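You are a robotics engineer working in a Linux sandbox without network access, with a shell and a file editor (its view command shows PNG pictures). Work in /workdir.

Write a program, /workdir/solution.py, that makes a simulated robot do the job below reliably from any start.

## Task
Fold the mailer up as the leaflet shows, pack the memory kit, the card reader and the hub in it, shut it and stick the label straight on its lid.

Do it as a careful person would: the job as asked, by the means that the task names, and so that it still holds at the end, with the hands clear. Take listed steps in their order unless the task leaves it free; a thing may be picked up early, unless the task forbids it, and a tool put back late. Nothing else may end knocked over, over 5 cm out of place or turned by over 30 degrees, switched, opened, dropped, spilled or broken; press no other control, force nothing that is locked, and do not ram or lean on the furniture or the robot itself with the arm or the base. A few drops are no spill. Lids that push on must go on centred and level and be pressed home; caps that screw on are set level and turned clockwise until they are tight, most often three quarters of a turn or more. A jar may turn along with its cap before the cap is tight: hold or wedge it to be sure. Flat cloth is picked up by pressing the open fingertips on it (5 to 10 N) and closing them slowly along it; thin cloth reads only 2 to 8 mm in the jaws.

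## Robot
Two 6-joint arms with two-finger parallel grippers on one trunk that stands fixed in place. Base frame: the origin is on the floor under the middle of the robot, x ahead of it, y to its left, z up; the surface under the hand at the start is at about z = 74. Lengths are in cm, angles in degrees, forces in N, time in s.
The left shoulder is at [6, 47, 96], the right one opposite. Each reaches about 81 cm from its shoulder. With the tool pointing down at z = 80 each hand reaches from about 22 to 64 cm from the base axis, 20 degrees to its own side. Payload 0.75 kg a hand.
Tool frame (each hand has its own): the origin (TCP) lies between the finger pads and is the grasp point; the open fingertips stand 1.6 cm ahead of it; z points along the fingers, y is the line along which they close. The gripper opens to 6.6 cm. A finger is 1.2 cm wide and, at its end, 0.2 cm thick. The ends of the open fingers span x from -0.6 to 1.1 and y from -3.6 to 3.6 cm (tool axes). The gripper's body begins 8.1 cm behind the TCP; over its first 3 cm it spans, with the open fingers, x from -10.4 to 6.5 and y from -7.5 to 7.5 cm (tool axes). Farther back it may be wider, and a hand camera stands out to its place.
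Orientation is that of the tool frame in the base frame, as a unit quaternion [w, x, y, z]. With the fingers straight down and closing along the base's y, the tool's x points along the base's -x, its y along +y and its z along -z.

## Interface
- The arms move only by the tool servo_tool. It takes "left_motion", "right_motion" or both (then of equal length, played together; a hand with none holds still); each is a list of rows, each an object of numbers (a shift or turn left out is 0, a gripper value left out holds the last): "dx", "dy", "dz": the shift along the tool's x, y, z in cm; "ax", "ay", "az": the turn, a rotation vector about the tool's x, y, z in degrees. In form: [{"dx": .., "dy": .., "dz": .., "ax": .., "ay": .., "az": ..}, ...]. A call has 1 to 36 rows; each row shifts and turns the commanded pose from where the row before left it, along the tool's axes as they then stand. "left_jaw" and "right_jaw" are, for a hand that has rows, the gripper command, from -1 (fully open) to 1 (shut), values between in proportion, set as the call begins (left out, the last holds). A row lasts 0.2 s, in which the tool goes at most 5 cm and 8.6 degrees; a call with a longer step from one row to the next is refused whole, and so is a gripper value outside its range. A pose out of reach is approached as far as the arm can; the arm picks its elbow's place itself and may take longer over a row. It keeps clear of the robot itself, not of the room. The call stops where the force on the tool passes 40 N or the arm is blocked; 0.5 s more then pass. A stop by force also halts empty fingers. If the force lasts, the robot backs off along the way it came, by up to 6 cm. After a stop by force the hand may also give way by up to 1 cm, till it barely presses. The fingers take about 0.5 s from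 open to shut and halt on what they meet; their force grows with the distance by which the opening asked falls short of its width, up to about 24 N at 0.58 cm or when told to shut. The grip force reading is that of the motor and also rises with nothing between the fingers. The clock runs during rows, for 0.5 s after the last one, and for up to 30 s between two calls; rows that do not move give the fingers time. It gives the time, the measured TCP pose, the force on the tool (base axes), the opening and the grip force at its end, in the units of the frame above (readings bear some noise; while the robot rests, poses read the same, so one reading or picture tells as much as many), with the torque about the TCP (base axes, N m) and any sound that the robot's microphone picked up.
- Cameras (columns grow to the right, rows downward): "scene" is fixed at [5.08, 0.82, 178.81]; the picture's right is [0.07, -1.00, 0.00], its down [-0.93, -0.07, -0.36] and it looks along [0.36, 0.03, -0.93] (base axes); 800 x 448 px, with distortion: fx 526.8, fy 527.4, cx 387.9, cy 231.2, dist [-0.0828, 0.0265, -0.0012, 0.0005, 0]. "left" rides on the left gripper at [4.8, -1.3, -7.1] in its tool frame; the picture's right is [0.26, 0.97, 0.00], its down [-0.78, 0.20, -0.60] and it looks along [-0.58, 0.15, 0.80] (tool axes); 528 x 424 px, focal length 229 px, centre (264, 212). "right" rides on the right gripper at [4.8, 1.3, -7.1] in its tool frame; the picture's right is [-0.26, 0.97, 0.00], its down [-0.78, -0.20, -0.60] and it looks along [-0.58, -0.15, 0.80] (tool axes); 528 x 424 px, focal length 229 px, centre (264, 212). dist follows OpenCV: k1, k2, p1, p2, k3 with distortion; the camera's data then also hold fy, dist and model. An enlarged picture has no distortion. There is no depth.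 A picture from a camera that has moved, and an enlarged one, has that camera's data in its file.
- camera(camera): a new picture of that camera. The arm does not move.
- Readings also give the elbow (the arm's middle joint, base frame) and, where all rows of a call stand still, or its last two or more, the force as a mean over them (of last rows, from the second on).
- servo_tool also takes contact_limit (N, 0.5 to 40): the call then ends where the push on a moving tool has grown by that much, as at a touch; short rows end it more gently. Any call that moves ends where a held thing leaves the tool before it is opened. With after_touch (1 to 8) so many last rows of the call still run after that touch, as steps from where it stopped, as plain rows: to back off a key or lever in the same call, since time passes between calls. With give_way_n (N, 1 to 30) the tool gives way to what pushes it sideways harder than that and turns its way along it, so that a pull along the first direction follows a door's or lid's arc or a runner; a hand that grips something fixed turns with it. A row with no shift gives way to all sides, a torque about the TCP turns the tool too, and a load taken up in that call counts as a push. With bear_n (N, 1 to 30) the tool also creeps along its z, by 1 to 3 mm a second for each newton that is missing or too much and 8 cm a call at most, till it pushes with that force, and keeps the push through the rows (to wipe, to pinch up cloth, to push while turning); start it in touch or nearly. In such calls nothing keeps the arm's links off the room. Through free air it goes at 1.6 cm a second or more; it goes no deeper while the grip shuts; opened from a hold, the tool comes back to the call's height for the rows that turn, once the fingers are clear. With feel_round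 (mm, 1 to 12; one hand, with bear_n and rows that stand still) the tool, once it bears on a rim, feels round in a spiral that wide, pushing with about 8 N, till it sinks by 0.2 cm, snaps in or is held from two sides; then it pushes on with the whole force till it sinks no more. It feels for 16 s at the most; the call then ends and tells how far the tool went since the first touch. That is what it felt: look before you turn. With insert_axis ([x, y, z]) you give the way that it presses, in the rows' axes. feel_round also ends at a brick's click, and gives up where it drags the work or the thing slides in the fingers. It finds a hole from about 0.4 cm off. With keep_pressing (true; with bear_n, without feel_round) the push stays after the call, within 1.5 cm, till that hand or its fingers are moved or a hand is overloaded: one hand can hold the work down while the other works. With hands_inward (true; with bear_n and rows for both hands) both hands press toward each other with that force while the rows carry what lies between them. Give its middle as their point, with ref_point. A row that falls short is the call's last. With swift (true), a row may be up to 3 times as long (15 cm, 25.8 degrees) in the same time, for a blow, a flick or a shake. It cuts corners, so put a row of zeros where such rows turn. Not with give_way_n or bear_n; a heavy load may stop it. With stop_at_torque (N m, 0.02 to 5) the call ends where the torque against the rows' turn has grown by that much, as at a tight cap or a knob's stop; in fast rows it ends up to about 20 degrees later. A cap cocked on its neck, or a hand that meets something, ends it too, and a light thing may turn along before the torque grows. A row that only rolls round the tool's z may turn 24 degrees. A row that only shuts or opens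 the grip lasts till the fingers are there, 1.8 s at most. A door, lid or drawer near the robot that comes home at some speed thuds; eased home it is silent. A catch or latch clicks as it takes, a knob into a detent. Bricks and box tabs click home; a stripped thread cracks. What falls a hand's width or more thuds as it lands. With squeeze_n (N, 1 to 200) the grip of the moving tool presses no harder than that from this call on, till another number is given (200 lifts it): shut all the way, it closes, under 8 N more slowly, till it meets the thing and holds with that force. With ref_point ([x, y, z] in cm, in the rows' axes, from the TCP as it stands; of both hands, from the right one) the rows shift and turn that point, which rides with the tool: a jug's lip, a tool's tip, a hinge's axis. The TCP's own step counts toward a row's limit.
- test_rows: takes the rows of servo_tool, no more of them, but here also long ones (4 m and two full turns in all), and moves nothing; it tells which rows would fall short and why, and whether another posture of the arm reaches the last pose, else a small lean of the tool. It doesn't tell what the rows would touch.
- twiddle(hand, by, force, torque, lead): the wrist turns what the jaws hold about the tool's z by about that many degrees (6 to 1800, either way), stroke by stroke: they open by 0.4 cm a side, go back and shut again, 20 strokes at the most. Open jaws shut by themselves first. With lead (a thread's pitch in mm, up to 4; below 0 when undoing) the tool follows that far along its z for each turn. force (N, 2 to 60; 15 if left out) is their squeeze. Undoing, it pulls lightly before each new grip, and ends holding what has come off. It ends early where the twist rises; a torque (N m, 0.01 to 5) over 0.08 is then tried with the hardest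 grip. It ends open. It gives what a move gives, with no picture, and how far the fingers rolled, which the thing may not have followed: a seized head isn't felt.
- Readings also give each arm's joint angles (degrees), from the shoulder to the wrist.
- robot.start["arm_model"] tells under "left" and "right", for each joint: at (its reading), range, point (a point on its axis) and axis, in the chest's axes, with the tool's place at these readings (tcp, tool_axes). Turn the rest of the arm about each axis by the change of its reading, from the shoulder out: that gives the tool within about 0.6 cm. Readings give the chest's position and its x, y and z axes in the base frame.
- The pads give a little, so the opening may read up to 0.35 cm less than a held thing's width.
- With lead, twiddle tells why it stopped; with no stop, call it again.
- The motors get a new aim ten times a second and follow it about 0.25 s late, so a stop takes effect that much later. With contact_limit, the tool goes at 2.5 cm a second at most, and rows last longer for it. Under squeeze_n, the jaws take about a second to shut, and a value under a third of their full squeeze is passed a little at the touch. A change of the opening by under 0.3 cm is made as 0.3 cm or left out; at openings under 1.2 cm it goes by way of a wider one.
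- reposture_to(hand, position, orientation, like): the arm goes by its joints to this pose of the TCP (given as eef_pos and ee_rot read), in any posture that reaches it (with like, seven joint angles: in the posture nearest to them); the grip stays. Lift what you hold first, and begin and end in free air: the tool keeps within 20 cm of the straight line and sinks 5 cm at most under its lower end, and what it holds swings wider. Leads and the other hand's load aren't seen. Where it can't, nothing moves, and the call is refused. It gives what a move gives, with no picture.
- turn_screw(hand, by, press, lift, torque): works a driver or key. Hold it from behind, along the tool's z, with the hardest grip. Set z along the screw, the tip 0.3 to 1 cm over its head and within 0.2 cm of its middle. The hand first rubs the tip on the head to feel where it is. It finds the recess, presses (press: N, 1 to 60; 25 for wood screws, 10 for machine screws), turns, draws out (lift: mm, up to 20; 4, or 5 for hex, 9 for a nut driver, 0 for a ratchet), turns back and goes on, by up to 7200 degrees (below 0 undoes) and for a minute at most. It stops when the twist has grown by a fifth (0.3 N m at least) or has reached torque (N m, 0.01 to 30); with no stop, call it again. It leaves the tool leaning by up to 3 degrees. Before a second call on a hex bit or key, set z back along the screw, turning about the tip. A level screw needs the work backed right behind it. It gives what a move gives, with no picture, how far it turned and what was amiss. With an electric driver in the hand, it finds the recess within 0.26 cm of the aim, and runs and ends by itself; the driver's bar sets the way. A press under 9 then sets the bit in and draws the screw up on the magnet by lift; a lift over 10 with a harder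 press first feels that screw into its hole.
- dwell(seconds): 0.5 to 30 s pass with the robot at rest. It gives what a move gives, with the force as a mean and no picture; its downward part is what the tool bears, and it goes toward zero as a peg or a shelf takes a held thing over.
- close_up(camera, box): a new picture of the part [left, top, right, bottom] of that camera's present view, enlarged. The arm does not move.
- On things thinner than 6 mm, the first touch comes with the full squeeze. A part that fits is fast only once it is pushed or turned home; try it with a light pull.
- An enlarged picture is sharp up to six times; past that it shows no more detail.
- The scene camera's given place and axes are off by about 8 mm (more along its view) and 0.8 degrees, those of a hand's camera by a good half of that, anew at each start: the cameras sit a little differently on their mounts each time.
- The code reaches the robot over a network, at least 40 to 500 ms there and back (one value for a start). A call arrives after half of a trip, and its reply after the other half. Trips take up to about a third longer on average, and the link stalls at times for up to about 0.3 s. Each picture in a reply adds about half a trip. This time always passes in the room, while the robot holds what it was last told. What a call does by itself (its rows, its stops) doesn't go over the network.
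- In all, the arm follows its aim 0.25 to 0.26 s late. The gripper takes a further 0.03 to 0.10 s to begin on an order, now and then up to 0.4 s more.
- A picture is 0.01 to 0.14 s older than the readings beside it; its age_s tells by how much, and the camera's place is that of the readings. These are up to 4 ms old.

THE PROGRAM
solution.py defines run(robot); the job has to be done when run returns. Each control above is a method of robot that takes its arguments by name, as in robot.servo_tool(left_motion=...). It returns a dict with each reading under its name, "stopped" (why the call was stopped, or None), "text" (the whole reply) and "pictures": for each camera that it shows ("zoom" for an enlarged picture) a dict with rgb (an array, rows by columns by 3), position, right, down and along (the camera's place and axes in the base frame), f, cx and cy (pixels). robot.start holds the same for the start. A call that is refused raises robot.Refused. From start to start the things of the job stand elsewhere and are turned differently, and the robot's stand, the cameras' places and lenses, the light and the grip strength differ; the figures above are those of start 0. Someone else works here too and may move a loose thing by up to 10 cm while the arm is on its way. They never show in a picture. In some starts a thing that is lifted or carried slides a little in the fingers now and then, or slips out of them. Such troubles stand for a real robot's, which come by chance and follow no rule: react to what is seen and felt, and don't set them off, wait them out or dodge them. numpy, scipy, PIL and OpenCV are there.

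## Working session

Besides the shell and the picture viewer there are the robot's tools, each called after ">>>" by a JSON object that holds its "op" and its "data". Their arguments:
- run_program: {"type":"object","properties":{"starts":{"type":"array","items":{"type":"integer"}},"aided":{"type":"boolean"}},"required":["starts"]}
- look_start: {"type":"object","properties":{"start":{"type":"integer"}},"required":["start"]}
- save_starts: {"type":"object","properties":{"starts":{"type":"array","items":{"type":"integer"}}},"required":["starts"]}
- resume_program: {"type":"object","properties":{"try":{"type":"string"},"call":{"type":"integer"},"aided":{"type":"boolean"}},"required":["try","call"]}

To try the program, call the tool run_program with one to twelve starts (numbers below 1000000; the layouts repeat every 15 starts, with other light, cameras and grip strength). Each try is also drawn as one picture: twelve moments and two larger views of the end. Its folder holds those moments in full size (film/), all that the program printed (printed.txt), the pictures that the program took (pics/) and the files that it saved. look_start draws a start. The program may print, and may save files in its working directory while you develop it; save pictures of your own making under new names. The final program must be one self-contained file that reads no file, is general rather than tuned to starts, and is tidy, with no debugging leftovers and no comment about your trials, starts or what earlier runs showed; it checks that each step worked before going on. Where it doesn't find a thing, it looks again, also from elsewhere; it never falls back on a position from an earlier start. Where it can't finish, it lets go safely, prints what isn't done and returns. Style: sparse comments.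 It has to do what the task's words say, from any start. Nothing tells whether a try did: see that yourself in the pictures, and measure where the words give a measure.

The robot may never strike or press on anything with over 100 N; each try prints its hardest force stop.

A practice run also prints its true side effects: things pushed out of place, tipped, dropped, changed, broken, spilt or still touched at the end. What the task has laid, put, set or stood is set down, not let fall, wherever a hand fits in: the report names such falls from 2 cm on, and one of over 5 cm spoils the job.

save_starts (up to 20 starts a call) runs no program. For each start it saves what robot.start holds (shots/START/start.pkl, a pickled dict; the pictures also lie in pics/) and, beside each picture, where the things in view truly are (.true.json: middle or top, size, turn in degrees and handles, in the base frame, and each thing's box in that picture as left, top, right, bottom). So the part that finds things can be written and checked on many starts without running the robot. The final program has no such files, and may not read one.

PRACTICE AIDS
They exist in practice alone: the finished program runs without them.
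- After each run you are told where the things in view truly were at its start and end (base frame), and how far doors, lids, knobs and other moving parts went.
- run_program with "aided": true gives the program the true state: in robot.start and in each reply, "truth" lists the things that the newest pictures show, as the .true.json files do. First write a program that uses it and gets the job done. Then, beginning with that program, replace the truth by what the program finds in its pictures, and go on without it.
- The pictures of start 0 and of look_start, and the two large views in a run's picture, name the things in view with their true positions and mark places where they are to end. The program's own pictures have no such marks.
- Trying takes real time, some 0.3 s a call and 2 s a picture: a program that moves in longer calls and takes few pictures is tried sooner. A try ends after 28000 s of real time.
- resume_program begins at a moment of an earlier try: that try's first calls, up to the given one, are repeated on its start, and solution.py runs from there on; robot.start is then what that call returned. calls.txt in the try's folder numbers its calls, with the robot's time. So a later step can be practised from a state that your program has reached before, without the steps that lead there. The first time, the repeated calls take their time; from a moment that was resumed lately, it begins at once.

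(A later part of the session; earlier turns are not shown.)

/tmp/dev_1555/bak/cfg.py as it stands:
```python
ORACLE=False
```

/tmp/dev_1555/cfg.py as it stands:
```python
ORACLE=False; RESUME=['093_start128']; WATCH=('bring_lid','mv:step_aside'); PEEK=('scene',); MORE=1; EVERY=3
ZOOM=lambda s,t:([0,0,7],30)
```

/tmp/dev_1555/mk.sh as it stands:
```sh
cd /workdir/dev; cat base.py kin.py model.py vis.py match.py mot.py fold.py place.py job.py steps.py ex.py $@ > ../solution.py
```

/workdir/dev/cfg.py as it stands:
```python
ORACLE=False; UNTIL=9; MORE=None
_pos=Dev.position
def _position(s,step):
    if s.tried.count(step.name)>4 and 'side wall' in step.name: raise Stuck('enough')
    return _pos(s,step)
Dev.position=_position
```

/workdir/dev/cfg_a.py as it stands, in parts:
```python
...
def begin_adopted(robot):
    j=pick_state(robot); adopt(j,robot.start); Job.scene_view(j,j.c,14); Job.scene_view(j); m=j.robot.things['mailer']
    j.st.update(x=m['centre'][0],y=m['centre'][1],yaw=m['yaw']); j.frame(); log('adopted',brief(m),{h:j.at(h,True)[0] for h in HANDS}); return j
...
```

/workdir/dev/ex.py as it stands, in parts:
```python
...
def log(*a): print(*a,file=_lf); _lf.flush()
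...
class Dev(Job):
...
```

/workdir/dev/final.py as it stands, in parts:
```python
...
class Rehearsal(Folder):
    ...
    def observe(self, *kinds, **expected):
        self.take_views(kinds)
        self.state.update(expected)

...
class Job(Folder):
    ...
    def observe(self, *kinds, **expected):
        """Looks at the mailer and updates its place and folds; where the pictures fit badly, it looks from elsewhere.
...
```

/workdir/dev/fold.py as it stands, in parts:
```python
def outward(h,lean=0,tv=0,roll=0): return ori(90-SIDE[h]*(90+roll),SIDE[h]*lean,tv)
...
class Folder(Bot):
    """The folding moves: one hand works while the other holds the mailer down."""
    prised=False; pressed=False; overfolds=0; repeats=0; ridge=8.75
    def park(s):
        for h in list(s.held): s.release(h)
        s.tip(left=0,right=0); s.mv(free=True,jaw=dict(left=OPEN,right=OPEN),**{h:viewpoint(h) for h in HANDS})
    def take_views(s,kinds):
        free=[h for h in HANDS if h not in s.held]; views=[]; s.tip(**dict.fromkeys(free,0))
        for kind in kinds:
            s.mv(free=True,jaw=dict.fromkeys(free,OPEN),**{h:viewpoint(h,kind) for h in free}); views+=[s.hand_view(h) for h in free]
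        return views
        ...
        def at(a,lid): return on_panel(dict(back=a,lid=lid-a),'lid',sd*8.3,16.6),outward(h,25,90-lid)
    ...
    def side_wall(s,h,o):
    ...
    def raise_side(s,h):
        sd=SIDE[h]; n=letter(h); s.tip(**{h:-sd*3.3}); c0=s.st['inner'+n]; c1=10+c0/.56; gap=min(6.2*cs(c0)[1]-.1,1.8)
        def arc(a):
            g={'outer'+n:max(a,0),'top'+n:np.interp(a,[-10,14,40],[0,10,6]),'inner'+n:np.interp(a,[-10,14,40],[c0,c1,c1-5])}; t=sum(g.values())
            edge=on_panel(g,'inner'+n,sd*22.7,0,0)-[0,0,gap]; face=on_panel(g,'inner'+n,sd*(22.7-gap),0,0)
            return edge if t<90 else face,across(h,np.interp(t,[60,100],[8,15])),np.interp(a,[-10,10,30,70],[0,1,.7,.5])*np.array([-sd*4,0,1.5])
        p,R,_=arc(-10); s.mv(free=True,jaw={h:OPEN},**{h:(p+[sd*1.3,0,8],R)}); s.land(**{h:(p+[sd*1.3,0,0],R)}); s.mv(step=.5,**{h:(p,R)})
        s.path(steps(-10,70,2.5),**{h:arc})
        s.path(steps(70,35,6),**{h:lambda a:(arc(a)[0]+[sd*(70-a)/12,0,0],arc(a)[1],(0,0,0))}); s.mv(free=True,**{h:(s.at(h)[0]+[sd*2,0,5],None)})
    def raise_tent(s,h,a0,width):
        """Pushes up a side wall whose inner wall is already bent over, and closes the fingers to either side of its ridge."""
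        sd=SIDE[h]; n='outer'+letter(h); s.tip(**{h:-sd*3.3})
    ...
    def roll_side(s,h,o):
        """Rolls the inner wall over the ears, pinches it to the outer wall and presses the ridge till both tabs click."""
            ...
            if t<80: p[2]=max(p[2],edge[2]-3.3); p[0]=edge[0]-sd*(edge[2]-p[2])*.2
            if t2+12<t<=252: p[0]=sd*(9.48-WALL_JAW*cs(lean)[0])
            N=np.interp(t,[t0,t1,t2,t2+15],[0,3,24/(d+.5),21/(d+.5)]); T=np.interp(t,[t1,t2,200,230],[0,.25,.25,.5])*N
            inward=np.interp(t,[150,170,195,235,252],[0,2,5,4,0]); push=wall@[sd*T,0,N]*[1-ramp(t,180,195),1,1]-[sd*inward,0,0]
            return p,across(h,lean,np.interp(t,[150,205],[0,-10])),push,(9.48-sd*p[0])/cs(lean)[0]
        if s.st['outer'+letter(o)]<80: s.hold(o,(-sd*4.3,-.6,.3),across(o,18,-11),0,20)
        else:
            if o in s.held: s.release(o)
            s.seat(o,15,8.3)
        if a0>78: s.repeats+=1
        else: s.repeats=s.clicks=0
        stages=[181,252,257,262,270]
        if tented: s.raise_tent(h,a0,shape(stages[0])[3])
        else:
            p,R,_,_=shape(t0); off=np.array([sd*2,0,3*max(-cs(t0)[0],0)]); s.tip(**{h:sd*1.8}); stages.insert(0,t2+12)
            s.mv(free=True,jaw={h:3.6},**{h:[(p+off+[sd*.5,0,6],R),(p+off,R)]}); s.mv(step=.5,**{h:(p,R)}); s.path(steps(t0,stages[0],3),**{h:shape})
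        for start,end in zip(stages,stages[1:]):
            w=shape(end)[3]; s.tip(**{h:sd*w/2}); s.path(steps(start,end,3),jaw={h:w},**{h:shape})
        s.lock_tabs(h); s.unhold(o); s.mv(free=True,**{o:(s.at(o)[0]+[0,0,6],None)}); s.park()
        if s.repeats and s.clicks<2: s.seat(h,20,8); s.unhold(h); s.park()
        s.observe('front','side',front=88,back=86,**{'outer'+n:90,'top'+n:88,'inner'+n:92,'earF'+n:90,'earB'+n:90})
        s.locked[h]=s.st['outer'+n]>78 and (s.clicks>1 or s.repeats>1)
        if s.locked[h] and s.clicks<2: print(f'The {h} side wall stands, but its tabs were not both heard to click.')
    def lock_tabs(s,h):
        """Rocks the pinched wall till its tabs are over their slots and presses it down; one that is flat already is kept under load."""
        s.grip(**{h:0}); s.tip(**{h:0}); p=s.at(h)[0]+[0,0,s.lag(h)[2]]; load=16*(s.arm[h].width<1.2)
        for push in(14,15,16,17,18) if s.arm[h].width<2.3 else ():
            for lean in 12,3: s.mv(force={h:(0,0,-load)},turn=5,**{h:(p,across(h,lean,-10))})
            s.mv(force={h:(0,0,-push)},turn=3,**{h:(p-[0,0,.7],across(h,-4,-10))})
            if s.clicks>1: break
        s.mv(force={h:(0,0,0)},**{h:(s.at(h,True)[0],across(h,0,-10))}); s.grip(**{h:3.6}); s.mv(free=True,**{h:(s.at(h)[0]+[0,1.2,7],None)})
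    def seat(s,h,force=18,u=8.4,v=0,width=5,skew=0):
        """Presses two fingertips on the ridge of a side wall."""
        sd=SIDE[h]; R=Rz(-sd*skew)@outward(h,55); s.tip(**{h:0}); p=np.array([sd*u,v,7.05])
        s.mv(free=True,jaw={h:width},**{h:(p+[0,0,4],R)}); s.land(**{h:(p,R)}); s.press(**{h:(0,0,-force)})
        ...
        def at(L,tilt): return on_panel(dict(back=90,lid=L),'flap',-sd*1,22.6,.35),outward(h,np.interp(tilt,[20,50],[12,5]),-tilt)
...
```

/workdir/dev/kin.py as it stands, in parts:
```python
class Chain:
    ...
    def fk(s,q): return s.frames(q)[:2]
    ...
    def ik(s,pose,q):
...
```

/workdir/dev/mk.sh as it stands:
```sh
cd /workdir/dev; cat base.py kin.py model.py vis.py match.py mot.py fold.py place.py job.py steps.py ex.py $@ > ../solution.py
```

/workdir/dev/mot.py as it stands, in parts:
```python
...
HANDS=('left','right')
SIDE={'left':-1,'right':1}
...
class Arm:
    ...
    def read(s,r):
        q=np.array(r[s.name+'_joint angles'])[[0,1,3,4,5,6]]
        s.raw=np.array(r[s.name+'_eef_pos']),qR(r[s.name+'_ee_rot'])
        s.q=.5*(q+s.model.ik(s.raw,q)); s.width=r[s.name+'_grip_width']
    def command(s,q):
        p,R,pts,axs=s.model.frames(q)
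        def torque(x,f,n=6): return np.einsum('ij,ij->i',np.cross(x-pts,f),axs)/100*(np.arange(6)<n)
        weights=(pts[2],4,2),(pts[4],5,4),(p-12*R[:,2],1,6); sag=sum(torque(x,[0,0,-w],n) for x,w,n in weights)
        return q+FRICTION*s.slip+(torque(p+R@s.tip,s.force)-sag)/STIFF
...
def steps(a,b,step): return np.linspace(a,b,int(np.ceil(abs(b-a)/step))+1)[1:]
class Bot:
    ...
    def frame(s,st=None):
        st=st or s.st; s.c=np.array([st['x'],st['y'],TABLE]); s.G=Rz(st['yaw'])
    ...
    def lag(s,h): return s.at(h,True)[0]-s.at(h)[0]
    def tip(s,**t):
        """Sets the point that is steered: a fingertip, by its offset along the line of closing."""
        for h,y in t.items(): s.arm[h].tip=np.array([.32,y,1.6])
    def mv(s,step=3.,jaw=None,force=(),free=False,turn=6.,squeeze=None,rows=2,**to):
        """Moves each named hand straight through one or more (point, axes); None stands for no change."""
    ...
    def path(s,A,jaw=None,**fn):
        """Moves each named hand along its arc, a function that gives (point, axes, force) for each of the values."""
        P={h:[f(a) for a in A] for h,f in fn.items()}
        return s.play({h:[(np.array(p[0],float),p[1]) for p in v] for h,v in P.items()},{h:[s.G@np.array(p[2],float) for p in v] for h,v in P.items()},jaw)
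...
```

```bash
cd /workdir && sed -n 211,300p dev/fold.py | cut -c1-230; cat dev/match.py | cut -c1-220 | head -70
```

```text
    def fold_wing(s,h,o):
        """Bends a wing of the lid in, following the lid as it sways."""
        sd=SIDE[h]; n='wing'+letter(h); L0=s.st['lid']; w0=np.clip(s.st[n],0,90); s.tip(**{h:0})
        def arc(w,off=0,load=1):
            W=[14,50,90,130,175]; k=ramp(w,w0-10,w0+14); lean=np.interp(w,W,[55,48,42,38,32]); tool=Rz(-sd*np.interp(w,W,[0,0,5,15,20]))@outward(h,lean)
            sway=np.interp(w,W,[24,22,10,-11,-28] if w0<20 else [20,16,5,-13,-23]); R,t=panel_frames({**s.st,n:max(w,w0),'lid':L0+k*sway})[n]; u=sd*np.interp(w,W,[12.6,12.5,12.3,12.3,12.6])
            return R@[u,17.2,-proud(tool,R[:,2],1.4)-off]+t,tool,R[:,2]*load*k*3.5
        p,R,_=arc(w0-10,1.5); s.mv(free=True,jaw={h:0},**{h:[((sd*20,0,14),R),(p+[sd*7,0,1],R),(p,R)]})
        s.hold(o,(sd*2.5,-.5,.3),outward(o,18,-6),1.5,20); s.mv(step=.5,**{h:arc(w0-10)[:2]}); s.path(steps(w0-10,115,4),**{h:arc})
        top=115 if np.linalg.norm(s.lag(h))>1.5 else 175; s.path(steps(114,top,4),**{h:arc})
        s.path(steps(top,80,8),**{h:lambda w:arc(w,.5,0)}); s.mv(free=True,**{h:(s.at(h)[0]+[sd*7,-2,2],None)})
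        s.unhold(o); s.mv(free=True,**{o:(s.at(o)[0]+[0,-2,7],None)}); s.park(); s.observe('front','side',lid=-38,**{n:94})
    def fold_flap(s,h,o):
        """Pinches the tuck flap and bends it against the lid."""
        sd=SIDE[h]; L0=s.st['lid']+s.st['back']-90
        def at(L,tilt): return on_panel(dict(back=90,lid=L),'flap',-sd*1,22.6,.35),outward(h,np.interp(tilt,[20,50],[12,5]),-tilt)
        def arc(k,load=1): return *at(L0+k*(-62-L0),20+k*39),np.array([0,3,-3*k])*load
        s.seat(o,19); p,R=at(L0,20); s.tip(**{h:sd*3.3})
        s.mv(free=True,jaw={h:OPEN},**{h:[((sd*12,0,20),R),(p-R[:,2]*7+[0,-.5,0],R)]}); s.mv(step=1,**{h:(p+[0,-.5,0],R)})
        for w in(5.2,3.8,2.4,1.2,0): s.tip(**{h:sd*w/2}); s.mv(jaw={h:w},force={h:(0,3,0)},**{h:(p,R)})
        s.grip(**{h:0}); s.path(steps(0,1,.06),**{h:arc}); s.path(steps(1,.25,.1),**{h:lambda k:arc(k,0)})
        s.grip(**{h:3.3}); p,R=s.at(h); s.mv(free=True,**{h:(p-R[:,2]*9,R)}); s.unhold(o); s.park(); s.observe('side',lid=-39,flap=67)
    def shut(s,h,o):
        L0=s.st['lid']+s.st['back']-90; s.pressed=s.st['lid']>55
        if s.pressed: s.press_lid(h,min(L0,80))
        elif L0>14: s.tuck_lid(h,o,min(L0,44))
        else: s.bring_lid(h,o,L0)
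    def step_aside(s,o):
        s.press(**{o:(0,0,0)}); s.mv(free=True,**{o:(s.at(o)[0]+[SIDE[o]*6,0,1],None)})
    def bring_lid(s,h,o,L0):
        """Pushes the lid over from behind till it stays leaning over the box; if the wing meets the holder, that sits farther out next time."""
        sd=SIDE[h]; s.seat(o,17,s.ridge,-4.1,1.6,15); s.tip(**{h:0}); H=s.at(o)
        def arc(L,load=1):
            c,n=cs(max(L,22)); d=np.interp(L,[32,60],[2.6,3.1]); p=on_panel(dict(back=90,lid=L),'lid',-sd*1.5,22.25,0)+[0,d*n+.2*c,-d*c]
            return p,outward(h,18),load*ramp(L,L0,L0+30)*np.array([0,np.interp(L,[15,32],[-2,0]),np.interp(L,[15,32],[-1,-3])])
        p,R,_=arc(L0-8); s.mv(free=True,jaw={h:0},**{h:[((sd*12,0,22),R),(p+[sd*3,.5,9],R)]}); s.mv(step=1.5,**{h:[(p+[0,.5,5],R),(p,R)]})
        s.path(steps(L0-8,47,3),**{h:arc,o:lambda L:(*H,(sd*1,-.7*arc(L)[2][1],-17))}); top=47
        if np.linalg.norm(s.lag(h))>1: s.ridge=min(s.ridge+.3,9.4)
        else:
            s.step_aside(o)
            while top<77 and np.linalg.norm(s.lag(h))<1.5: s.path(steps(top,top+15,2.5),**{h:arc}); top+=15
        s.path(steps(top,10,6),**{h:lambda L:arc(L,0)}); s.press(**{o:(0,0,0)})
        s.mv(free=True,**{k:(s.at(k)[0]+[SIDE[k]*2,1,7],None) for k in HANDS}); s.mv(free=True,**{h:(s.at(h)[0]+[sd*12,-2,0],None)}); s.park(); s.observe('side','end',lid=32)
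    def tuck_lid(s,h,o,L0):
        """One finger leads the lid down while the other bends the flap in; the holder leaves before the lid reaches it."""
        sd=SIDE[h]; s.seat(o,19,s.ridge,-2,4.2,8); f0=np.clip(s.st['flap'],60,72)+4; s.tip(**{h:-sd*3.3}); bias=np.zeros(3); H=s.at(o)
        def arc(t):
            L=np.interp(t,[0,44,50,70,110],[0,44,44,49,89]); f=np.interp(t,[50,70,79,110],[f0,112,110,90]); g=dict(back=90,lid=L,flap=f)
            c,n=cs(f); d=np.sqrt(6.6**2-(5*n)**2)-5*c; d=d if t<=79 else np.interp(t,[79,90,110],[d,5.9,4.6])
            A=on_panel(g,'lid',0,22.35-d,0); front=max(on_panel(g,'flap',0,27.1,0)[2],7.5)
            tilt=np.degrees(np.arcsin(np.clip((front-A[2])/6.6,-1,1))); tilt=np.interp(t,[79,110],[tilt,3])
            return A+bias,outward(h,10,tilt),(0,np.interp(t,[50,70,110],[0,2,0]),np.interp(t,[L0,50,79,110],[0,-2,-3,-8]))
        p,R,_=arc(L0); holder={o:lambda t:(*H,(sd*1,-.7*arc(t)[2][1],-19))}
        s.mv(free=True,jaw={h:OPEN},**{h:[((sd*12,0,21),R),(p-R[:,2]*7+[0,.6,0],R)]}); s.mv(step=1,**{h:(p+[0,.6,.6],R)}); s.mv(step=.4,**{h:(p,R)})
        T=[L0,50,57,64,70,76,82,110]
        for t0,t1 in zip(T,T[1:]):
            if t0==82: s.step_aside(o); holder={}
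            if s.path(steps(t0,t1,1.5),**{h:arc},**holder) or np.linalg.norm(s.lag(h)+bias)>1.8: break
            bias[:]=np.clip(bias-.6*(s.lag(h)+bias),-1,1)
        s.press(left=(0,0,0),right=(0,0,0)); s.mv(free=True,**{k:(s.at(k)[0]+[SIDE[k]*2,0,9],None) for k in HANDS}); s.park(); s.observe('front','side',lid=80,flap=94)
    def press_lid(s,h,L0):
        def arc(L): return on_panel(dict(back=90,lid=L),'lid',0,20.3,0),outward(h,10),(0,0,-12*ramp(L,L0-5,90))
        p,R,_=arc(L0-10); s.tip(**{h:0}); s.mv(free=True,jaw={h:0},**{h:[((SIDE[h]*12,-3,18),R),(p+[0,0,4],R)]}); s.mv(step=1,**{h:(p,R)})
        s.path(steps(L0-10,91,2),**{h:arc}); s.press(**{h:arc(91)[2]}); s.release(h); s.park(); s.observe('front','side',lid=91,flap=88)
    def item_path(s,h):
        """The way in over the side wall, ahead of the lid's wing."""
        s.mv(step=1.5,**{h:[(p,outward(h)) for p in((SIDE[h]*18,-4,9),(0,-3.3,9),(0,.2,9))]})
    def lay_label(s,h,o,p=LABEL_SPOT+LABEL_GRIP,R=LABEL_TOOL):
        """Rolls the label down from its free end, pins it with the other hand, draws the fingers out and rubs it on."""
        s.tip(left=0,right=0); Q=outward(o,25); c=LABEL_SPOT
        s.mv(step=.5,**{h:(p+[-.4,0,2.6],R)}); s.mv(step=.2,**{h:[(p+[-.3,0,1.6],R),(p+[0,0,.6],R)]})
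        s.mv(free=True,jaw={o:3},**{o:(c+[-2,1.5,5],Q)}); s.land(**{o:(c+[-2,1.5,0],Q)}); s.press(**{o:(0,0,-8)})
        s.carrying=False; p=p+[0,0,1.1]; s.mv(rows=5,jaw={h:1.3},**{h:(p,R)}); s.mv(step=.4,**{h:(p-R[:,2]*6,R)})
        s.mv(free=True,**{h:[(p+[8,0,5],R),((18,-2,16),across(h,30))]})
        for u,w in((0,2),(0,6.4),(2.2,6.4),(2.2,2),(-2.2,6.4),(-2.2,2)):
            s.mv(step=1,force={o:(0,0,0)},**{o:(s.at(o)[0]+[0,0,1.5],None)}); s.mv(rows=3,jaw={o:w},**{o:(c+[u,0,1.5],Q)})
            s.mv(step=.4,force={o:(0,0,-8)},**{o:(c+[u,0,0],Q)}); s.press(**{o:(0,0,-8)})
        s.unhold(o); s.park()
RANGES=dict(front=(0,96),back=(0,96),lid=(-60,96),flap=(0,104),outer=(0,92),top=(-10,96),inner=(0,110),ear=(-72,112),wing=(0,120))
def usual_folds():
    """Groups of hinges and the angles at which they are apt to rest together."""
    out=[dict(back=b,lid=l) for b,l in((0,0),(0,20),(4,45),(30,45),(60,0),(70,-36),(86,-38),(90,50),(90,90))]
    out+=[dict(front=f,earFL=e,earFR=e) for f,e in((0,0),(45,0),(70,0),(86,-8),(92,-35))]
    rolls=(0,0,0),(0,0,14),(0,0,35),(33,0,18),(50,5,30),(52,30,45),(52,55,60),(70,70,80),(90,85,95)
    return out+[{'outer'+n:a,'top'+n:b,'inner'+n:c} for n in'LR' for a,b,c in rolls]
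def match_folds(views,before,expected):
    """The mailer's place and the angles of its hinges; those that the pictures leave open stay as expected."""
    hoped={**before,**expected}; start=[v.fix.copy() for v in views]
    loose={k:(1 if k in expected else .5 if before[k] else .05)/(4 if k[:3]=='top' else 1) for k in HINGES}
    def refine(st,slack,reaches):
        for v,fix in zip(views,start): v.fix=fix.copy()
        st=MAILER.fit(views,st,dict(x=1,y=1,yaw=3,**{k:slack*loose[k] for k in HINGES}),reaches)[0]
        return {k:0. if k in HINGES and abs(a)<1 else a for k,a in st.items()}
    def surprise(k,a):
        if k in expected: return min(abs(a-hoped[k])*1.5,abs(a-before[k])*1.5+10,40)
        return min(abs(a-before[k])*(2 if before[k] else 10),150)
    def cost(st):
        frames=MAILER.frames(st); return sum(k.misfit(frames) for k in sketches)+sum(surprise(k,st[k]) for k in HINGES)
    sketches=[Sketch(v) for v in views]
    places=[refine(MAILER.search(views,hoped,span,turn),2,(16,10,6,4)) for span,turn in((2,12),(12,39))]
    st=min(hoped,*places,key=cost)
    for _ in range(2):
        st=refine(st,3,(10,6,4)); sketches=[Sketch(v) for v in views]
        for change in usual_folds(): st=min(st,{**st,**change},key=cost)
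        for k in HINGES:
            low,high=RANGES[k.rstrip('FBLR')]; children=[n for n in HINGES if PANELS[n][0]==k and n[:3] in('lid','top','inn','fla')]
            st=min([st]+[{**st,k:a} for a in(before[k],hoped[k],*np.linspace(low,high,17))],key=cost)
            nudges=[d for d in(0,-6,-3,3,6) if low-1<st[k]+d<high+1 or not d]
            options=[{**st,k:st[k]+d,**{n:st[n]-d*follow for n in children}} for d in nudges for follow in(0,1)]; st=min(options,key=cost)
    return refine(st,4,(6,4,3))
```

```bash
cd /workdir && cut -c1-250 runs/141_start224/log.txt | head -40; grep -h "seat" runs/1[23]*/log.txt | sed 's/ *seat //' | sed 's/[][]/ /g' | awk '{k=$1" "$2" "$3; n=NF; print k, $(n-2), $(n-1), $n}' | python3 -c "
import sys,collections,numpy as np
d=collections.defaultdict(list)
for l in sys.stdin:
    w=l.split()
    try: d[' '.join(w[:-3])].append(list(map(float,w[-3:])))
    except: pass
for k,v in d.items():
    v=np.array(v); print(k,len(v),v.mean(0).round(2),v.std(0).round(2),v.min(0),v.max(0))
"
```

```text
adopted (32.9, 4.7, 74.1, -87.0, 0) {'left': array([-3.88, -1.8 ,  0.57]), 'right': array([17.8 , -6.12, 12.18])}
  run t875 (32.9, 4.7, 74.1, -87.0, 0) d(-0.5 1.1 0.5) outerR=(33) topR=1 innerR=16 earFR=98(86) topL=80(94)
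   seat left (15, 8.3) lag [0.3  0.66 0.22]
    . roll_side 62 (32.9, 4.7, 74.2, -87.0, 0) outerR=44 topL=91 innerL=89 | l[-8.   0.6  7.2][0.3 0.6 0.1][ 2  0 15] r[16.9  0.1  7.2][-0.1  0.1  0. ][ 1  2 -5]
    . roll_side 74 (32.9, 4.7, 74.2, -87.0, 0) outerR=53 | l[-8.1  0.6  7.2][0.2 0.6 0.1][ 2 -1 14] r[14.8  0.1  8.5][-0.1  0.1  0. ][ 3 -1 -5]
    . roll_side 86 (32.9, 4.8, 74.2, -87.0, 0) outerR=63 topL=95 innerL=86 | l[-8.1  0.6  7.2][0.2 0.6 0.1][ 2 -2 13] r[12.9  0.1  8.4][-0.1  0.1  0.2][ 7 -5  2]
    . roll_side 98 (32.8, 4.8, 74.2, -87.0, 0) outerR=74 | l[-8.1  0.6  7.2][0.2 0.6 0.1][ 0 -1 14] r[11.3  0.1  8.7][-0.2  0.1  0.1][ 8 -5  3]
    . roll_side 110 (32.8, 4.8, 74.2, -87.0, 0) outerR=83 | l[-8.1  0.6  7.2][0.2 0.6 0.1][ 1 -2 14] r[ 9.9 -0.1  8.7][-0.2 -0.1  0.1][ 7 -5  2]
    . roll_side 121 (32.8, 4.8, 74.1, -87.0, 0) outerR=90 topR=9 innerR=24 | l[-8.1  0.6  7.2][0.2 0.6 0.1][ 0 -2 14] r[ 8.6 -0.2  8.3][-0.2 -0.2 -0. ][ 9 -6  3]
    . roll_side 133 (32.8, 4.8, 74.1, -87.0, 0) topR=15 innerR=32 earBR=92 | l[-8.1  0.6  7.2][0.2 0.6 0.1][ 0 -2 15] r[ 8.2 -0.2  8.1][-0.3 -0.2 -0.1][ 9 -4  6]
    . roll_side 145 (32.8, 4.8, 74.1, -87.0, 0) topR=30 earBR=94 | l[-8.1  0.6  7.2][0.2 0.6 0.1][ 1 -2 15] r[ 7.8 -0.2  7.8][-0.4 -0.2 -0.2][9 0 5]
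    . roll_side 157 (32.8, 4.8, 74.1, -87.0, 0) topR=43 | l[-8.1  0.6  7.1][0.2 0.6 0.1][ 1 -2 14] r[ 7.5 -0.2  7.4][-0.4 -0.2 -0.4][-1  7  6]
  !! 483 roll_side stopped in row 5 (right hand): the held thing left the tool; the commanded pose is now the measured one
  !! 484 roll_side stopped in row 1 (right hand): the held thing left the tool; the commanded pose is now the measured one
    . roll_side 170 (32.7, 5.1, 74.1, -87.0, 0) topR=68 innerR=26 earBR=90 | l[-8.2  0.6  7. ][ 0.1  0.6 -0. ][4 2 8] r[ 6.8 -1.1  6.8][-0.4 -1.1 -0.7][-4  6 -1]
    . roll_side 181 (32.7, 5.1, 74.1, -87.0, 0) topR=72 | l[-8.2  0.6  7. ][ 0.1  0.6 -0. ][5 1 8] r[ 6.8 -1.1  6.7][-0.5 -1.1 -0.5][-3  5 -1]
    . roll_side 193 (32.7, 5.1, 74.1, -87.0, 0) topR=80 | l[-8.2  0.6  7. ][ 0.1  0.6 -0. ][4 1 8] r[ 6.8 -1.1  6.4][-0.3 -1.1 -0.5][ 3 -2  1]
    . roll_side 205 (32.7, 5.1, 74.1, -87.0, 0) topR=91 | l[-8.2  0.6  7.1][0.1 0.6 0. ][5 1 9] r[ 6.7 -1.1  5.9][-0.3 -1.1 -0.5][ 7 -4  4]
    . roll_side 216 (32.7, 5.1, 74.1, -87.0, 0) topR=96 | l[-8.2  0.6  7.1][0.1 0.6 0. ][6 1 9] r[ 6.5 -1.   5.6][-0.3 -1.  -0.3][ 7 -4  4]
    . roll_side 228 (32.7, 5.1, 74.1, -87.0, 0) topR=98 earFR=94 | l[-8.2  0.6  7.1][0.1 0.6 0. ][5 1 9] r[ 6.3 -0.8  5.3][-0.5 -0.8 -0.1][ 8 -4  4]
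    . roll_side 240 (32.8, 5.2, 74.1, -87.0, 0) innerR=33 | l[-8.2  0.5  7.1][0.1 0.5 0. ][ 4  2 10] r[ 6.2 -0.5  4.9][-0.5 -0.5  0.4][10 -6  4]
    . roll_side 252 (32.8, 5.2, 74.1, -87.0, 0) innerR=50 | l[-8.2  0.5  7.1][0.1 0.5 0. ][ 3  1 10] r[6.2 0.  3.6][-0.5  0.   0.7][ 7 -4  6]
    . roll_side 257 (32.9, 5.3, 74.1, -86.0, 0) topR=97 innerR=64 earFR=89 | l[-8.3  0.6  7.1][-0.   0.6  0. ][ 2  0 11] r[6.9 0.1 3.5][-0.6  0.1  0.9][-8  3  2]
    . roll_side 262 (32.9, 5.3, 74.1, -86.0, 0) | l[-8.3  0.6  7. ][-0.   0.6 -0. ][ 3  0 11] r[7.1 0.1 3.5][-0.7  0.1  1.1][-8  3  4]
    . roll_side 270 (32.9, 5.3, 74.1, -86.0, 0) topR=91 innerR=73 | l[-8.3  0.6  7. ][-0.   0.6 -0. ][ 2  0 11] r[7.5 0.1 3.5][-0.9  0.1  1.5][-8  2  5]
   grip lock_tabs 1.71 [-0.9  0.2  1.5]
    lock w1.40 [ 8.3 -0.1  3.9] [-0.7 -0.1  0.5] [-14   6  -8]
    lock w1.23 [ 8.3 -0.   4.3] [-0.6 -0.1  0.9] [ 7 -6  3]
    lock w1.23 [ 8.3 -0.1  3.6] [-0.7 -0.1  0.9] [ 8 -4 17]
    lock w1.15 [ 8.3 -0.2  3.7] [-0.7 -0.2  0.2] [-16   6  -8]
    lock w0.88 [ 8.5 -0.1  3.9] [-0.4 -0.2  0.5] [ 8 -6  1]
    lock w0.88 [ 8.5 -0.2  3.5] [-0.4 -0.2  0.8] [ 9 -7 20]
    lock w1.15 [ 8.4 -0.1  3.6] [-0.6 -0.1  0.2] [-16   7  -7]
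    lock w0.88 [ 8.6 -0.1  3.8] [-0.4 -0.1  0.4] [ 9 -6  1]
    lock w0.88 [ 8.6 -0.1  3.5] [-0.4 -0.1  0.7] [ 8 -6 18]
    lock w1.15 [ 8.4 -0.3  3.6] [-0.5 -0.3  0.2] [-15   8  -8]
    lock w0.88 [ 8.7 -0.2  3.9] [-0.3 -0.3  0.5] [ 8 -6  0]
    lock w0.88 [ 8.6 -0.3  3.4] [-0.3 -0.3  0.7] [11 -8 22]
    lock w1.15 [ 8.4 -0.2  3.6] [-0.5 -0.2  0.2] [-14   6  -6]
    lock w0.88 [ 8.6 -0.2  3.9] [-0.3 -0.2  0.5] [ 9 -6  1]
left other width 24 [ 0.01 -0.12  0.04] [0.09 0.12 0.09] [-0.2  -0.33 -0.17] [0.12 0.11 0.21]
right other width 76 [-0.05 -0.07 -0.08] [0.12 0.13 0.12] [-0.42 -0.39 -0.46] [0.2  0.27 0.16]
left (20,) lag 4 [-0.02  0.61  0.23] [0.21 0.1  0.12] [-0.36  0.49  0.04] [0.18 0.71 0.37]
left (15, 8.3) 12 [0.08 0.42 0.14] [0.1  0.21 0.11] [-0.1  0.1  0. ] [0.26 0.77 0.34]
right (19,) lag 12 [-0.09  0.34  0.07] [0.13 0.2  0.13] [-0.3   0.14 -0.16] [0.17 0.71 0.27]
right (17, 8.75, 12 [-0.15  0.01  0.12] [0.06 0.1  0.07] [-0.28 -0.14 -0.04] [-0.06  0.13  0.26]
right (19, 8.75, 12 [-0.14  0.26  0.18] [0.08 0.13 0.06] [-0.26  0.07  0.07] [0.01 0.6  0.27]<string>:9: RuntimeWarning: Mean of empty slice.
numpy/_core/_methods.py:144: RuntimeWarning: invalid value encountered in scalar divide
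  ret = ret.dtype.type(ret / rcount)
numpy/_core/_methods.py:222: RuntimeWarning: Degrees of freedom <= 0 for slice
  ret = _var(a, axis=axis, dtype=dtype, out=out, ddof=ddof,
numpy/_core/_methods.py:180: RuntimeWarning: invalid value encountered in divide
  arrmean = um.true_divide(arrmean, div, out=arrmean,
numpy/_core/_methods.py:214: RuntimeWarning: invalid value encountered in scalar divide
  ret = ret.dtype.type(ret / rcount)
Traceback (most recent call last):
  File "<string>", line 9, in <module>
    v=np.array(v); print(k,len(v),v.mean(0).round(2),v.std(0).round(2),v.min(0),v.max(0))
                                                                       ~~~~~^^^
ValueError: zero-size array to reduction operation minimum which has no identity
```

```bash
cd /workdir/dev && cp fold.py bak/fold_v3.py && python - <<'E'
s=open('fold.py').read()
s=s.replace("prised=False; pressed=False; overfolds=0; repeats=0; ridge=8.75","prised=False; pressed=False; overfolds=0; repeats=0; slips=0; ridge=8.75")
s=s.replace("            s.seat(o,15,8.3)\n","            s.seat(o,15,(8.45,8.8,8.1)[s.slips%3])\n")
old="""s.mv(step=.5,**{h:(p,R)}); s.path(steps(t0,stages[0],3),**{h:shape})
        for start,end"""
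new="""s.mv(step=.5,**{h:(p,R)})
            for part in np.array_split(steps(t0,stages[0],3),3):
                s.path(part,**{h:shape})
                if s.lag(o)[2]<-.7: return s.break_off(h,o)
        for start,end"""
assert old in s; s=s.replace(old,new)
old="    def lock_tabs(s,h):"
new='''    def break_off(s,h,o):
        """The holder has come off its ridge: both hands leave before a crease is bent the wrong way."""
        s.slips+=1; s.mv(step=1,force={h:(0,0,0),o:(0,0,0)},**{h:(s.at(h)[0]+[SIDE[h]*4,0,1],None),o:(s.at(o)[0]+[0,0,1],None)})
        s.mv(free=True,**{k:(s.at(k)[0]+[SIDE[k]*2,0,7],None) for k in HANDS}); s.park(); s.observe('end','side')
    def lock_tabs(s,h):'''
s=s.replace(old,new)
open('fold.py','w').write(s)
E
cat > cfg_c.py <<'E'
def ZOOM(s,tag): return [-4,0,5],22
EVERY=3
def run(robot):
    j=begin_adopted(robot); j.st.update(x=32.4,y=5.8,yaw=-86.5,outerR=34,topR=1,innerR=17,topL=92); j.frame()
    j.held={}; j.arm['left'].force=np.array([0,0,-15.]); j.tip(left=0); a=j.arm['left']
    goal=(j.c+j.G@(np.array([-8.3,0,7.05])-outward('left',55)@a.tip),j.G@outward('left',55)); a.aim=a.chain.ik(goal,a.q); a.cmd=a.model.fk(a.command(a.aim))
    log('lag',j.lag('left')); j.seat=lambda *a:None
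    try:
        j.roll_side('right','left'); del j.seat; log('slips',j.slips,j.locked)
        if not j.locked.get('right'): j.side_wall('right','left'); log('slips',j.slips,j.locked)
    except Exception: log('ERROR',traceback.format_exc())
E
sh mk.sh cfg.py cfg_a.py cfg_c.py
```

```text
(no output)
```

>>> {"op": "resume_program", "data": {"try": "139_start224", "call": 412, "aided": true}}

```text
start 224: the program ran to its end; ended at 1011 s after 86 calls; force stops 0; side effects: none; picture: runs/147_start224/film.png
truly, at the start (base frame, cm): mailer middle [33.7, -0.5, 74.1], turned -118.0 degrees; memory kit middle [39.8, 47.2, 75.2], turned 44.0 degrees; mailer inside top [34.1, -0.7, 74.3], turned -118.0 degrees; card reader middle [45.1, 41.7, 75.2], turned 44.0 degrees; hub middle [50.3, 36.2, 75.2], turned 44.0 degrees; label middle [43.1, -30.4, 81.5], turned -96.0 degrees; mailer back wall middle [41.4, -4.5, 74.1], turned to -0.0 degrees (shut 90.0, open 0.0); mailer right outer wall middle [27.9, -11.7, 74.1], turned to -0.0 degrees (shut 90.0, open 0.0); mailer right back ear middle [36.0, -14.5, 74.1], turned to 0.0 degrees (shut 90.0, open 0.0); mailer front wall middle [26.1, 3.5, 74.1], turned to 0.0 degrees (shut 90.0, open 0.0); mailer right wall top middle [26.2, -14.9, 74.1], turned to 0.0 degrees (shut 90.0, open 0.0); mailer right front ear middle [20.9, -6.7, 74.1], turned to -0.0 degrees (shut 90.0, open 0.0); mailer lid middle [48.9, -8.4, 74.1], turned to -0.0 degrees (shut 90.0, open 0.0); mailer left back ear middle [46.5, 5.6, 74.1], turned to 0.0 degrees (shut 90.0, open 0.0); mailer right lid wing middle [44.0, -17.8, 74.1], turned to 0.0 degrees (shut 90.0, open 0.0); mailer left outer wall middle [39.5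, 10.7, 74.1], turned to -0.0 degrees (shut 90.0, open 0.0)
truly, at the end (base frame, cm): mailer middle [32.7, 5.1, 74.2], turned -87.0 degrees; memory kit middle [39.8, 47.2, 75.2], turned 44.0 degrees; mailer inside top [33.1, 5.1, 74.3], turned -87.0 degrees; card reader middle [45.1, 41.7, 75.2], turned 44.0 degrees; hub middle [50.3, 36.2, 75.2], turned 44.0 degrees; label middle [43.1, -30.4, 81.5], turned -96.0 degrees; mailer left wall top middle [32.3, 14.1, 80.6], turned to 94.9 degrees (shut 90.0, open 0.0); mailer right wall top middle [33.2, -3.9, 80.7], turned to 82.0 degrees (shut 90.0, open 0.0); mailer left lid wing middle [41.0, 16.1, 84.7], turned to -1.3 degrees (shut 90.0, open 0.0); mailer right lid wing middle [42.1, -5.1, 84.7], turned to -0.6 degrees (shut 90.0, open 0.0); mailer left outer wall middle [32.2, 14.4, 77.4], turned to 89.6 degrees (shut 90.0, open 0.0); mailer left front ear middle [29.2, 13.9, 77.3], turned to 89.5 degrees (shut 90.0, open 0.0); mailer right outer wall middle [33.2, -4.3, 77.4], turned to 89.6 degrees (shut 90.0, open 0.0); mailer left inner wall middle [32.3, 13.7, 77.4], turned to 85.3 degrees (shut 90.0, open 0.0); mailer right front ear middle [30.1, -4.1, 77.3], turned to 89.5 degrees (shut 90.0, open 0.0); mailer right inner wall middle [33.1, -3.6, 77.5], turned to 97.3 degrees (shut 90.0, open 0.0)
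truly, parts that move: mailer back wall turns from 90 (shut) to 0 (open) degrees: -0 at the start, -0 to 88.9 on the way, 88.9 at the end; mailer right outer wall turns from 90 (shut) to 0 (open) degrees: -0 at the start, -0 to 90.6 on the way, 89.6 at the end; mailer right back ear turns from 90 (shut) to 0 (open) degrees: 0 at the start, 0 to 94.7 on the way, 89.5 at the end; mailer front wall turns from 90 (shut) to 0 (open) degrees: 0 at the start, 0 to 88 on the way, 88 at the end; mailer right wall top turns from 90 (shut) to 0 (open) degrees: 0 at the start, 0 to 99.5 on the way, 82 at the end; mailer right front ear turns from 90 (shut) to 0 (open) degrees: -0 at the start, -0 to 97.4 on the way, 89.5 at the end; mailer lid turns from 90 (shut) to 0 (open) degrees: -0 at the start, -37.8 to -0 on the way, -37.7 at the end; mailer left back ear turns from 90 (shut) to 0 (open) degrees: 0 at the start, 0 to 90.2 on the way, 89.5 at the end
```

```bash
cd /workdir && cut -c1-200 runs/147_start224/log.txt | grep -v "lock w" | head -30; ls runs/147_start224/pics | head -8; ls runs/139_start224/pics | awk -F_ '$1>385 && $1<440' | tr '\n' ' '
```

```text
adopted (32.9, 4.5, 74.1, -87.0, 0) {'left': array([-9.33, -0.1 ,  7.3 ]), 'right': array([17.7 , -6.26, 12.2 ])}
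lag [0.3  0.4  0.25]
    . roll_side 60 (32.9, 4.6, 74.2, -87.0, 0) back=88 outerR=42 topL=95 innerL=86 | l[-7.9  0.4  7.3][0.4 0.4 0.2][ 0 -2 17] r[17.2  0.1  6.8][-0.1  0.1 -0. ][ 2 -2 -5]
    . roll_side 69 (32.9, 5.0, 74.3, -87.0, 1) outerR=47 | l[-7.9  0.4  7.3][0.4 0.4 0.2][ 1 -1 15] r[15.6  0.1  8. ][-0.2  0.1  0. ][ 1 -1 -5]
    . roll_side 77 (32.9, 5.0, 74.3, -87.0, 1) outerR=54 | l[-8.   0.4  7. ][ 0.3  0.4 -0.1][ 1 -1 15] r[14.   0.   8.9][-0.2  0.   0.1][ 3 -2 -4]
    . roll_side 86 (32.9, 5.1, 74.2, -87.0, 1) outerR=63 | l[-8.   0.3  7. ][ 0.3  0.3 -0.1][ 1  0 15] r[12.7  0.1  8.4][-0.2  0.1  0.2][ 6 -6  2]
    . roll_side 95 (32.9, 5.1, 74.2, -87.0, 0) outerR=70 | l[-8.   0.3  7. ][ 0.3  0.3 -0.1][ 2 -1 14] r[11.5  0.1  8.7][-0.3  0.1  0.2][ 6 -4  2]
    . roll_side 104 (32.9, 5.1, 74.2, -87.0, 0) outerR=77 | l[-8.   0.3  7. ][ 0.3  0.3 -0.1][ 2 -1 15] r[10.5  0.   8.8][-0.2  0.   0.2][ 7 -5  3]
    . roll_side 112 (32.9, 5.1, 74.2, -87.0, 0) outerR=85 | l[-8.   0.3  7. ][ 0.3  0.3 -0.1][ 1  0 14] r[ 9.4 -0.   8.7][-0.3 -0.   0.2][ 6 -5  2]
    . roll_side 121 (32.9, 5.1, 74.2, -87.0, 0) outerR=90 topR=5 | l[-8.   0.3  7. ][ 0.3  0.3 -0.1][ 2 -1 15] r[ 8.5 -0.1  8.3][-0.2 -0.1  0. ][ 8 -5  3]
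    . roll_side 130 (32.9, 5.1, 74.1, -87.0, 0) topR=11 innerR=27 | l[-8.   0.4  7. ][ 0.3  0.4 -0.1][ 1 -1 15] r[ 8.2 -0.1  8.2][-0.3 -0.1 -0.1][ 9 -4  4]
    . roll_side 139 (32.9, 5.1, 74.1, -87.0, 0) topR=20 innerR=32 earBR=94 | l[-8.   0.4  7. ][ 0.3  0.4 -0.1][ 1 -1 14] r[ 7.8 -0.1  8. ][-0.5 -0.1 -0.2][10 -2  5]
    . roll_side 148 (32.9, 5.1, 74.1, -87.0, 0) topR=31 | l[-8.   0.3  7. ][ 0.3  0.3 -0.1][ 1  0 15] r[ 7.6 -0.1  7.7][-0.6 -0.1 -0.3][ 8 -2  6]
    . roll_side 156 (32.9, 5.1, 74.1, -87.0, 0) topR=40 | l[-8.   0.3  7. ][ 0.3  0.3 -0.1][ 1 -1 14] r[ 7.4 -0.1  7.5][-0.6 -0.1 -0.3][-1  7  6]
    . roll_side 165 (32.8, 5.1, 74.1, -87.0, 0) topR=55 innerR=29 earBR=90 | l[-8.1  0.3  7. ][ 0.2  0.3 -0.1][ 1 -1 15] r[ 7.  -0.7  7.2][-0.3 -0.7 -0.5][3 3 4]
    . roll_side 173 (32.8, 5.1, 74.1, -87.0, 0) topR=63 | l[-8.1  0.3  7. ][ 0.2  0.3 -0.1][ 1  0 15] r[ 6.8 -0.8  6.9][-0.4 -0.8 -0.5][-3  6  2]
    . roll_side 181 (32.8, 5.1, 74.1, -87.0, 0) topR=71 | l[-8.1  0.3  7. ][ 0.2  0.3 -0.1][ 1  0 15] r[ 6.9 -0.8  6.6][-0.4 -0.8 -0.6][-4  7  2]
    . roll_side 190 (32.8, 5.1, 74.1, -87.0, 0) topR=82 | l[-8.1  0.3  7. ][ 0.2  0.3 -0.1][ 2 -1 14] r[ 6.8 -0.8  6.3][-0.3 -0.8 -0.7][ 4 -1  3]
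    . roll_side 199 (32.8, 5.2, 74.1, -87.0, 0) topR=99 | l[-8.1  0.3  7. ][ 0.2  0.3 -0.1][ 1  0 14] r[ 7.  -0.8  5.7][-0.1 -0.8 -1. ][ 5 -2  5]
    . roll_side 208 (32.8, 5.2, 74.1, -87.0, 0) | l[-8.1  0.3  7. ][ 0.2  0.3 -0.1][ 2  0 16] r[ 6.7 -0.9  5.4][-0.3 -0.9 -1. ][ 7 -4  5]
    . roll_side 216 (32.8, 5.2, 74.1, -87.0, 0) | l[-8.1  0.3  7. ][ 0.2  0.3 -0.1][ 2  0 14] r[ 6.5 -0.9  5.2][-0.4 -0.9 -0.7][ 6 -3  5]
    . roll_side 225 (32.8, 5.2, 74.1, -87.0, 0) | l[-8.1  0.3  7. ][ 0.2  0.3 -0.1][ 1  0 15] r[ 6.3 -0.9  4.9][-0.5 -0.9 -0.6][ 7 -5  5]
    . roll_side 234 (32.8, 5.2, 74.1, -87.0, 0) innerR=37 | l[-8.1  0.4  7. ][ 0.2  0.4 -0.1][ 2  0 15] r[ 6.3 -0.8  4.6][-0.5 -0.8 -0.4][11 -5  5]
    . roll_side 243 (32.8, 5.2, 74.1, -87.0, 0) innerR=44 | l[-8.1  0.4  7. ][ 0.2  0.4 -0.1][ 2  0 15] r[ 6.3 -0.6  4.1][-0.4 -0.6 -0.1][ 9 -5  7]
    . roll_side 252 (32.8, 5.2, 74.1, -87.0, 0) innerR=54 | l[-8.1  0.3  7. ][ 0.2  0.3 -0.1][ 1 -2 15] r[ 6.3 -0.2  2.9][-0.4 -0.2  0.1][ 8 -5  4]
    . roll_side 257 (32.9, 5.3, 74.1, -87.0, 0) innerR=63 earFR=89 | l[-8.1  0.4  7. ][ 0.2  0.4 -0.1][ 0 -2 16] r[ 6.9 -0.1  2.9][-0.6 -0.1  0.3][-9  4  1]
    . roll_side 262 (32.9, 5.3, 74.1, -87.0, 0) topR=93 innerR=70 | l[-8.1  0.4  7. ][ 0.2  0.4 -0.1][ 1 -1 15] r[ 7.1 -0.   2.9][-0.7 -0.   0.6][-8  3  4]
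    . roll_side 270 (32.9, 5.3, 74.1, -87.0, 0) topR=86 innerR=81 | l[-8.1  0.4  7. ][ 0.2  0.4 -0.1][ 0 -1 15] r[ 7.5 -0.1  2.9][-0.9 -0.1  0.9][-8  3  5]
   grip lock_tabs 1.75 [-0.9 -0.1  0.9]
  !! 509 lock_tabs heard: click, click
469_zoom.json
469_zoom.png
470_scene.json
470_scene.png
474_zoom.json
474_zoom.png
476_zoom.json
476_zoom.png
411_left.json 411_left.png 412_right.json 412_right.png 414_left.json 414_left.png 415_right.json 415_right.png 416_zoom.json 416_zoom.png 
```

```bash
cd /workdir/dev && cat > cfg_c.py <<'E'
def ZOOM(s,tag): return [-4,0,5],26
EVERY=20
def run(robot):
    j=begin_adopted(robot)
    try:
        j.observe('end',outerR=34,topR=-3,innerR=19)
        j.seat=lambda h,f,u:Dev.seat(j,h,f,7.4)
        j.roll_side('right','left'); del j.seat; log('slips',j.slips,j.locked)
        if not j.locked.get('right'): j.side_wall('right','left'); log('slips',j.slips,j.locked)
    except Exception: log('ERROR',traceback.format_exc())
E
sh mk.sh cfg.py cfg_a.py cfg_c.py
```

```text
(no output)
```

>>> {"op": "resume_program", "data": {"try": "139_start224", "call": 404, "aided": true}}

```text
start 224: the program ran to its end; ended at 975 s after 58 calls; force stops 0; side effects: none; picture: runs/148_start224/film.png
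truly, at the start (base frame, cm): mailer middle [33.7, -0.5, 74.1], turned -118.0 degrees; memory kit middle [39.8, 47.2, 75.2], turned 44.0 degrees; mailer inside top [34.1, -0.7, 74.3], turned -118.0 degrees; card reader middle [45.1, 41.7, 75.2], turned 44.0 degrees; hub middle [50.3, 36.2, 75.2], turned 44.0 degrees; label middle [43.1, -30.4, 81.5], turned -96.0 degrees; mailer back wall middle [41.4, -4.5, 74.1], turned to -0.0 degrees (shut 90.0, open 0.0); mailer right outer wall middle [27.9, -11.7, 74.1], turned to -0.0 degrees (shut 90.0, open 0.0); mailer right back ear middle [36.0, -14.5, 74.1], turned to 0.0 degrees (shut 90.0, open 0.0); mailer front wall middle [26.1, 3.5, 74.1], turned to 0.0 degrees (shut 90.0, open 0.0); mailer right wall top middle [26.2, -14.9, 74.1], turned to 0.0 degrees (shut 90.0, open 0.0); mailer right front ear middle [20.9, -6.7, 74.1], turned to -0.0 degrees (shut 90.0, open 0.0); mailer lid middle [48.9, -8.4, 74.1], turned to -0.0 degrees (shut 90.0, open 0.0); mailer left back ear middle [46.5, 5.6, 74.1], turned to 0.0 degrees (shut 90.0, open 0.0); mailer right lid wing middle [44.0, -17.8, 74.1], turned to 0.0 degrees (shut 90.0, open 0.0); mailer left outer wall middle [39.5, 10.7, 74.1], turned to -0.0 degrees (shut 90.0, open 0.0)
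truly, at the end (base frame, cm): mailer middle [32.8, 5.0, 74.1], turned -86.0 degrees; memory kit middle [39.8, 47.2, 75.2], turned 44.0 degrees; mailer inside top [33.2, 5.0, 74.3], turned -86.0 degrees; card reader middle [45.1, 41.7, 75.2], turned 44.0 degrees; hub middle [50.3, 36.2, 75.2], turned 44.0 degrees; label middle [43.1, -30.4, 81.5], turned -96.0 degrees; mailer left wall top middle [32.2, 14.0, 80.6], turned to 92.4 degrees (shut 90.0, open 0.0); mailer right wall top middle [33.4, -4.0, 80.7], turned to 79.5 degrees (shut 90.0, open 0.0); mailer left lid wing middle [40.9, 16.2, 84.7], turned to -1.3 degrees (shut 90.0, open 0.0); mailer right lid wing middle [42.3, -5.0, 84.7], turned to -0.6 degrees (shut 90.0, open 0.0); mailer left outer wall middle [32.2, 14.4, 77.4], turned to 89.6 degrees (shut 90.0, open 0.0); mailer left front ear middle [29.2, 13.8, 77.3], turned to 89.5 degrees (shut 90.0, open 0.0); mailer left inner wall middle [32.3, 13.6, 77.4], turned to 87.0 degrees (shut 90.0, open 0.0); mailer right outer wall middle [33.4, -4.3, 77.4], turned to 89.7 degrees (shut 90.0, open 0.0); mailer right front ear middle [30.3, -4.2, 77.3], turned to 89.5 degrees (shut 90.0, open 0.0); mailer right inner wall middle [33.4, -3.6, 77.6], turned to 99.7 degrees (shut 90.0, open 0.0)
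truly, parts that move: mailer back wall turns from 90 (shut) to 0 (open) degrees: -0 at the start, -0 to 89 on the way, 89 at the end; mailer right outer wall turns from 90 (shut) to 0 (open) degrees: -0 at the start, -0 to 90.5 on the way, 89.7 at the end; mailer right back ear turns from 90 (shut) to 0 (open) degrees: 0 at the start, 0 to 94.5 on the way, 89.5 at the end; mailer front wall turns from 90 (shut) to 0 (open) degrees: 0 at the start, 0 to 88 on the way, 88 at the end; mailer right wall top turns from 90 (shut) to 0 (open) degrees: 0 at the start, 0 to 99.2 on the way, 79.5 at the end; mailer right front ear turns from 90 (shut) to 0 (open) degrees: -0 at the start, -0 to 97.5 on the way, 89.5 at the end; mailer lid turns from 90 (shut) to 0 (open) degrees: -0 at the start, -37.8 to -0 on the way, -37.7 at the end; mailer left back ear turns from 90 (shut) to 0 (open) degrees: 0 at the start, 0 to 89.5 on the way, 89.5 at the end
```

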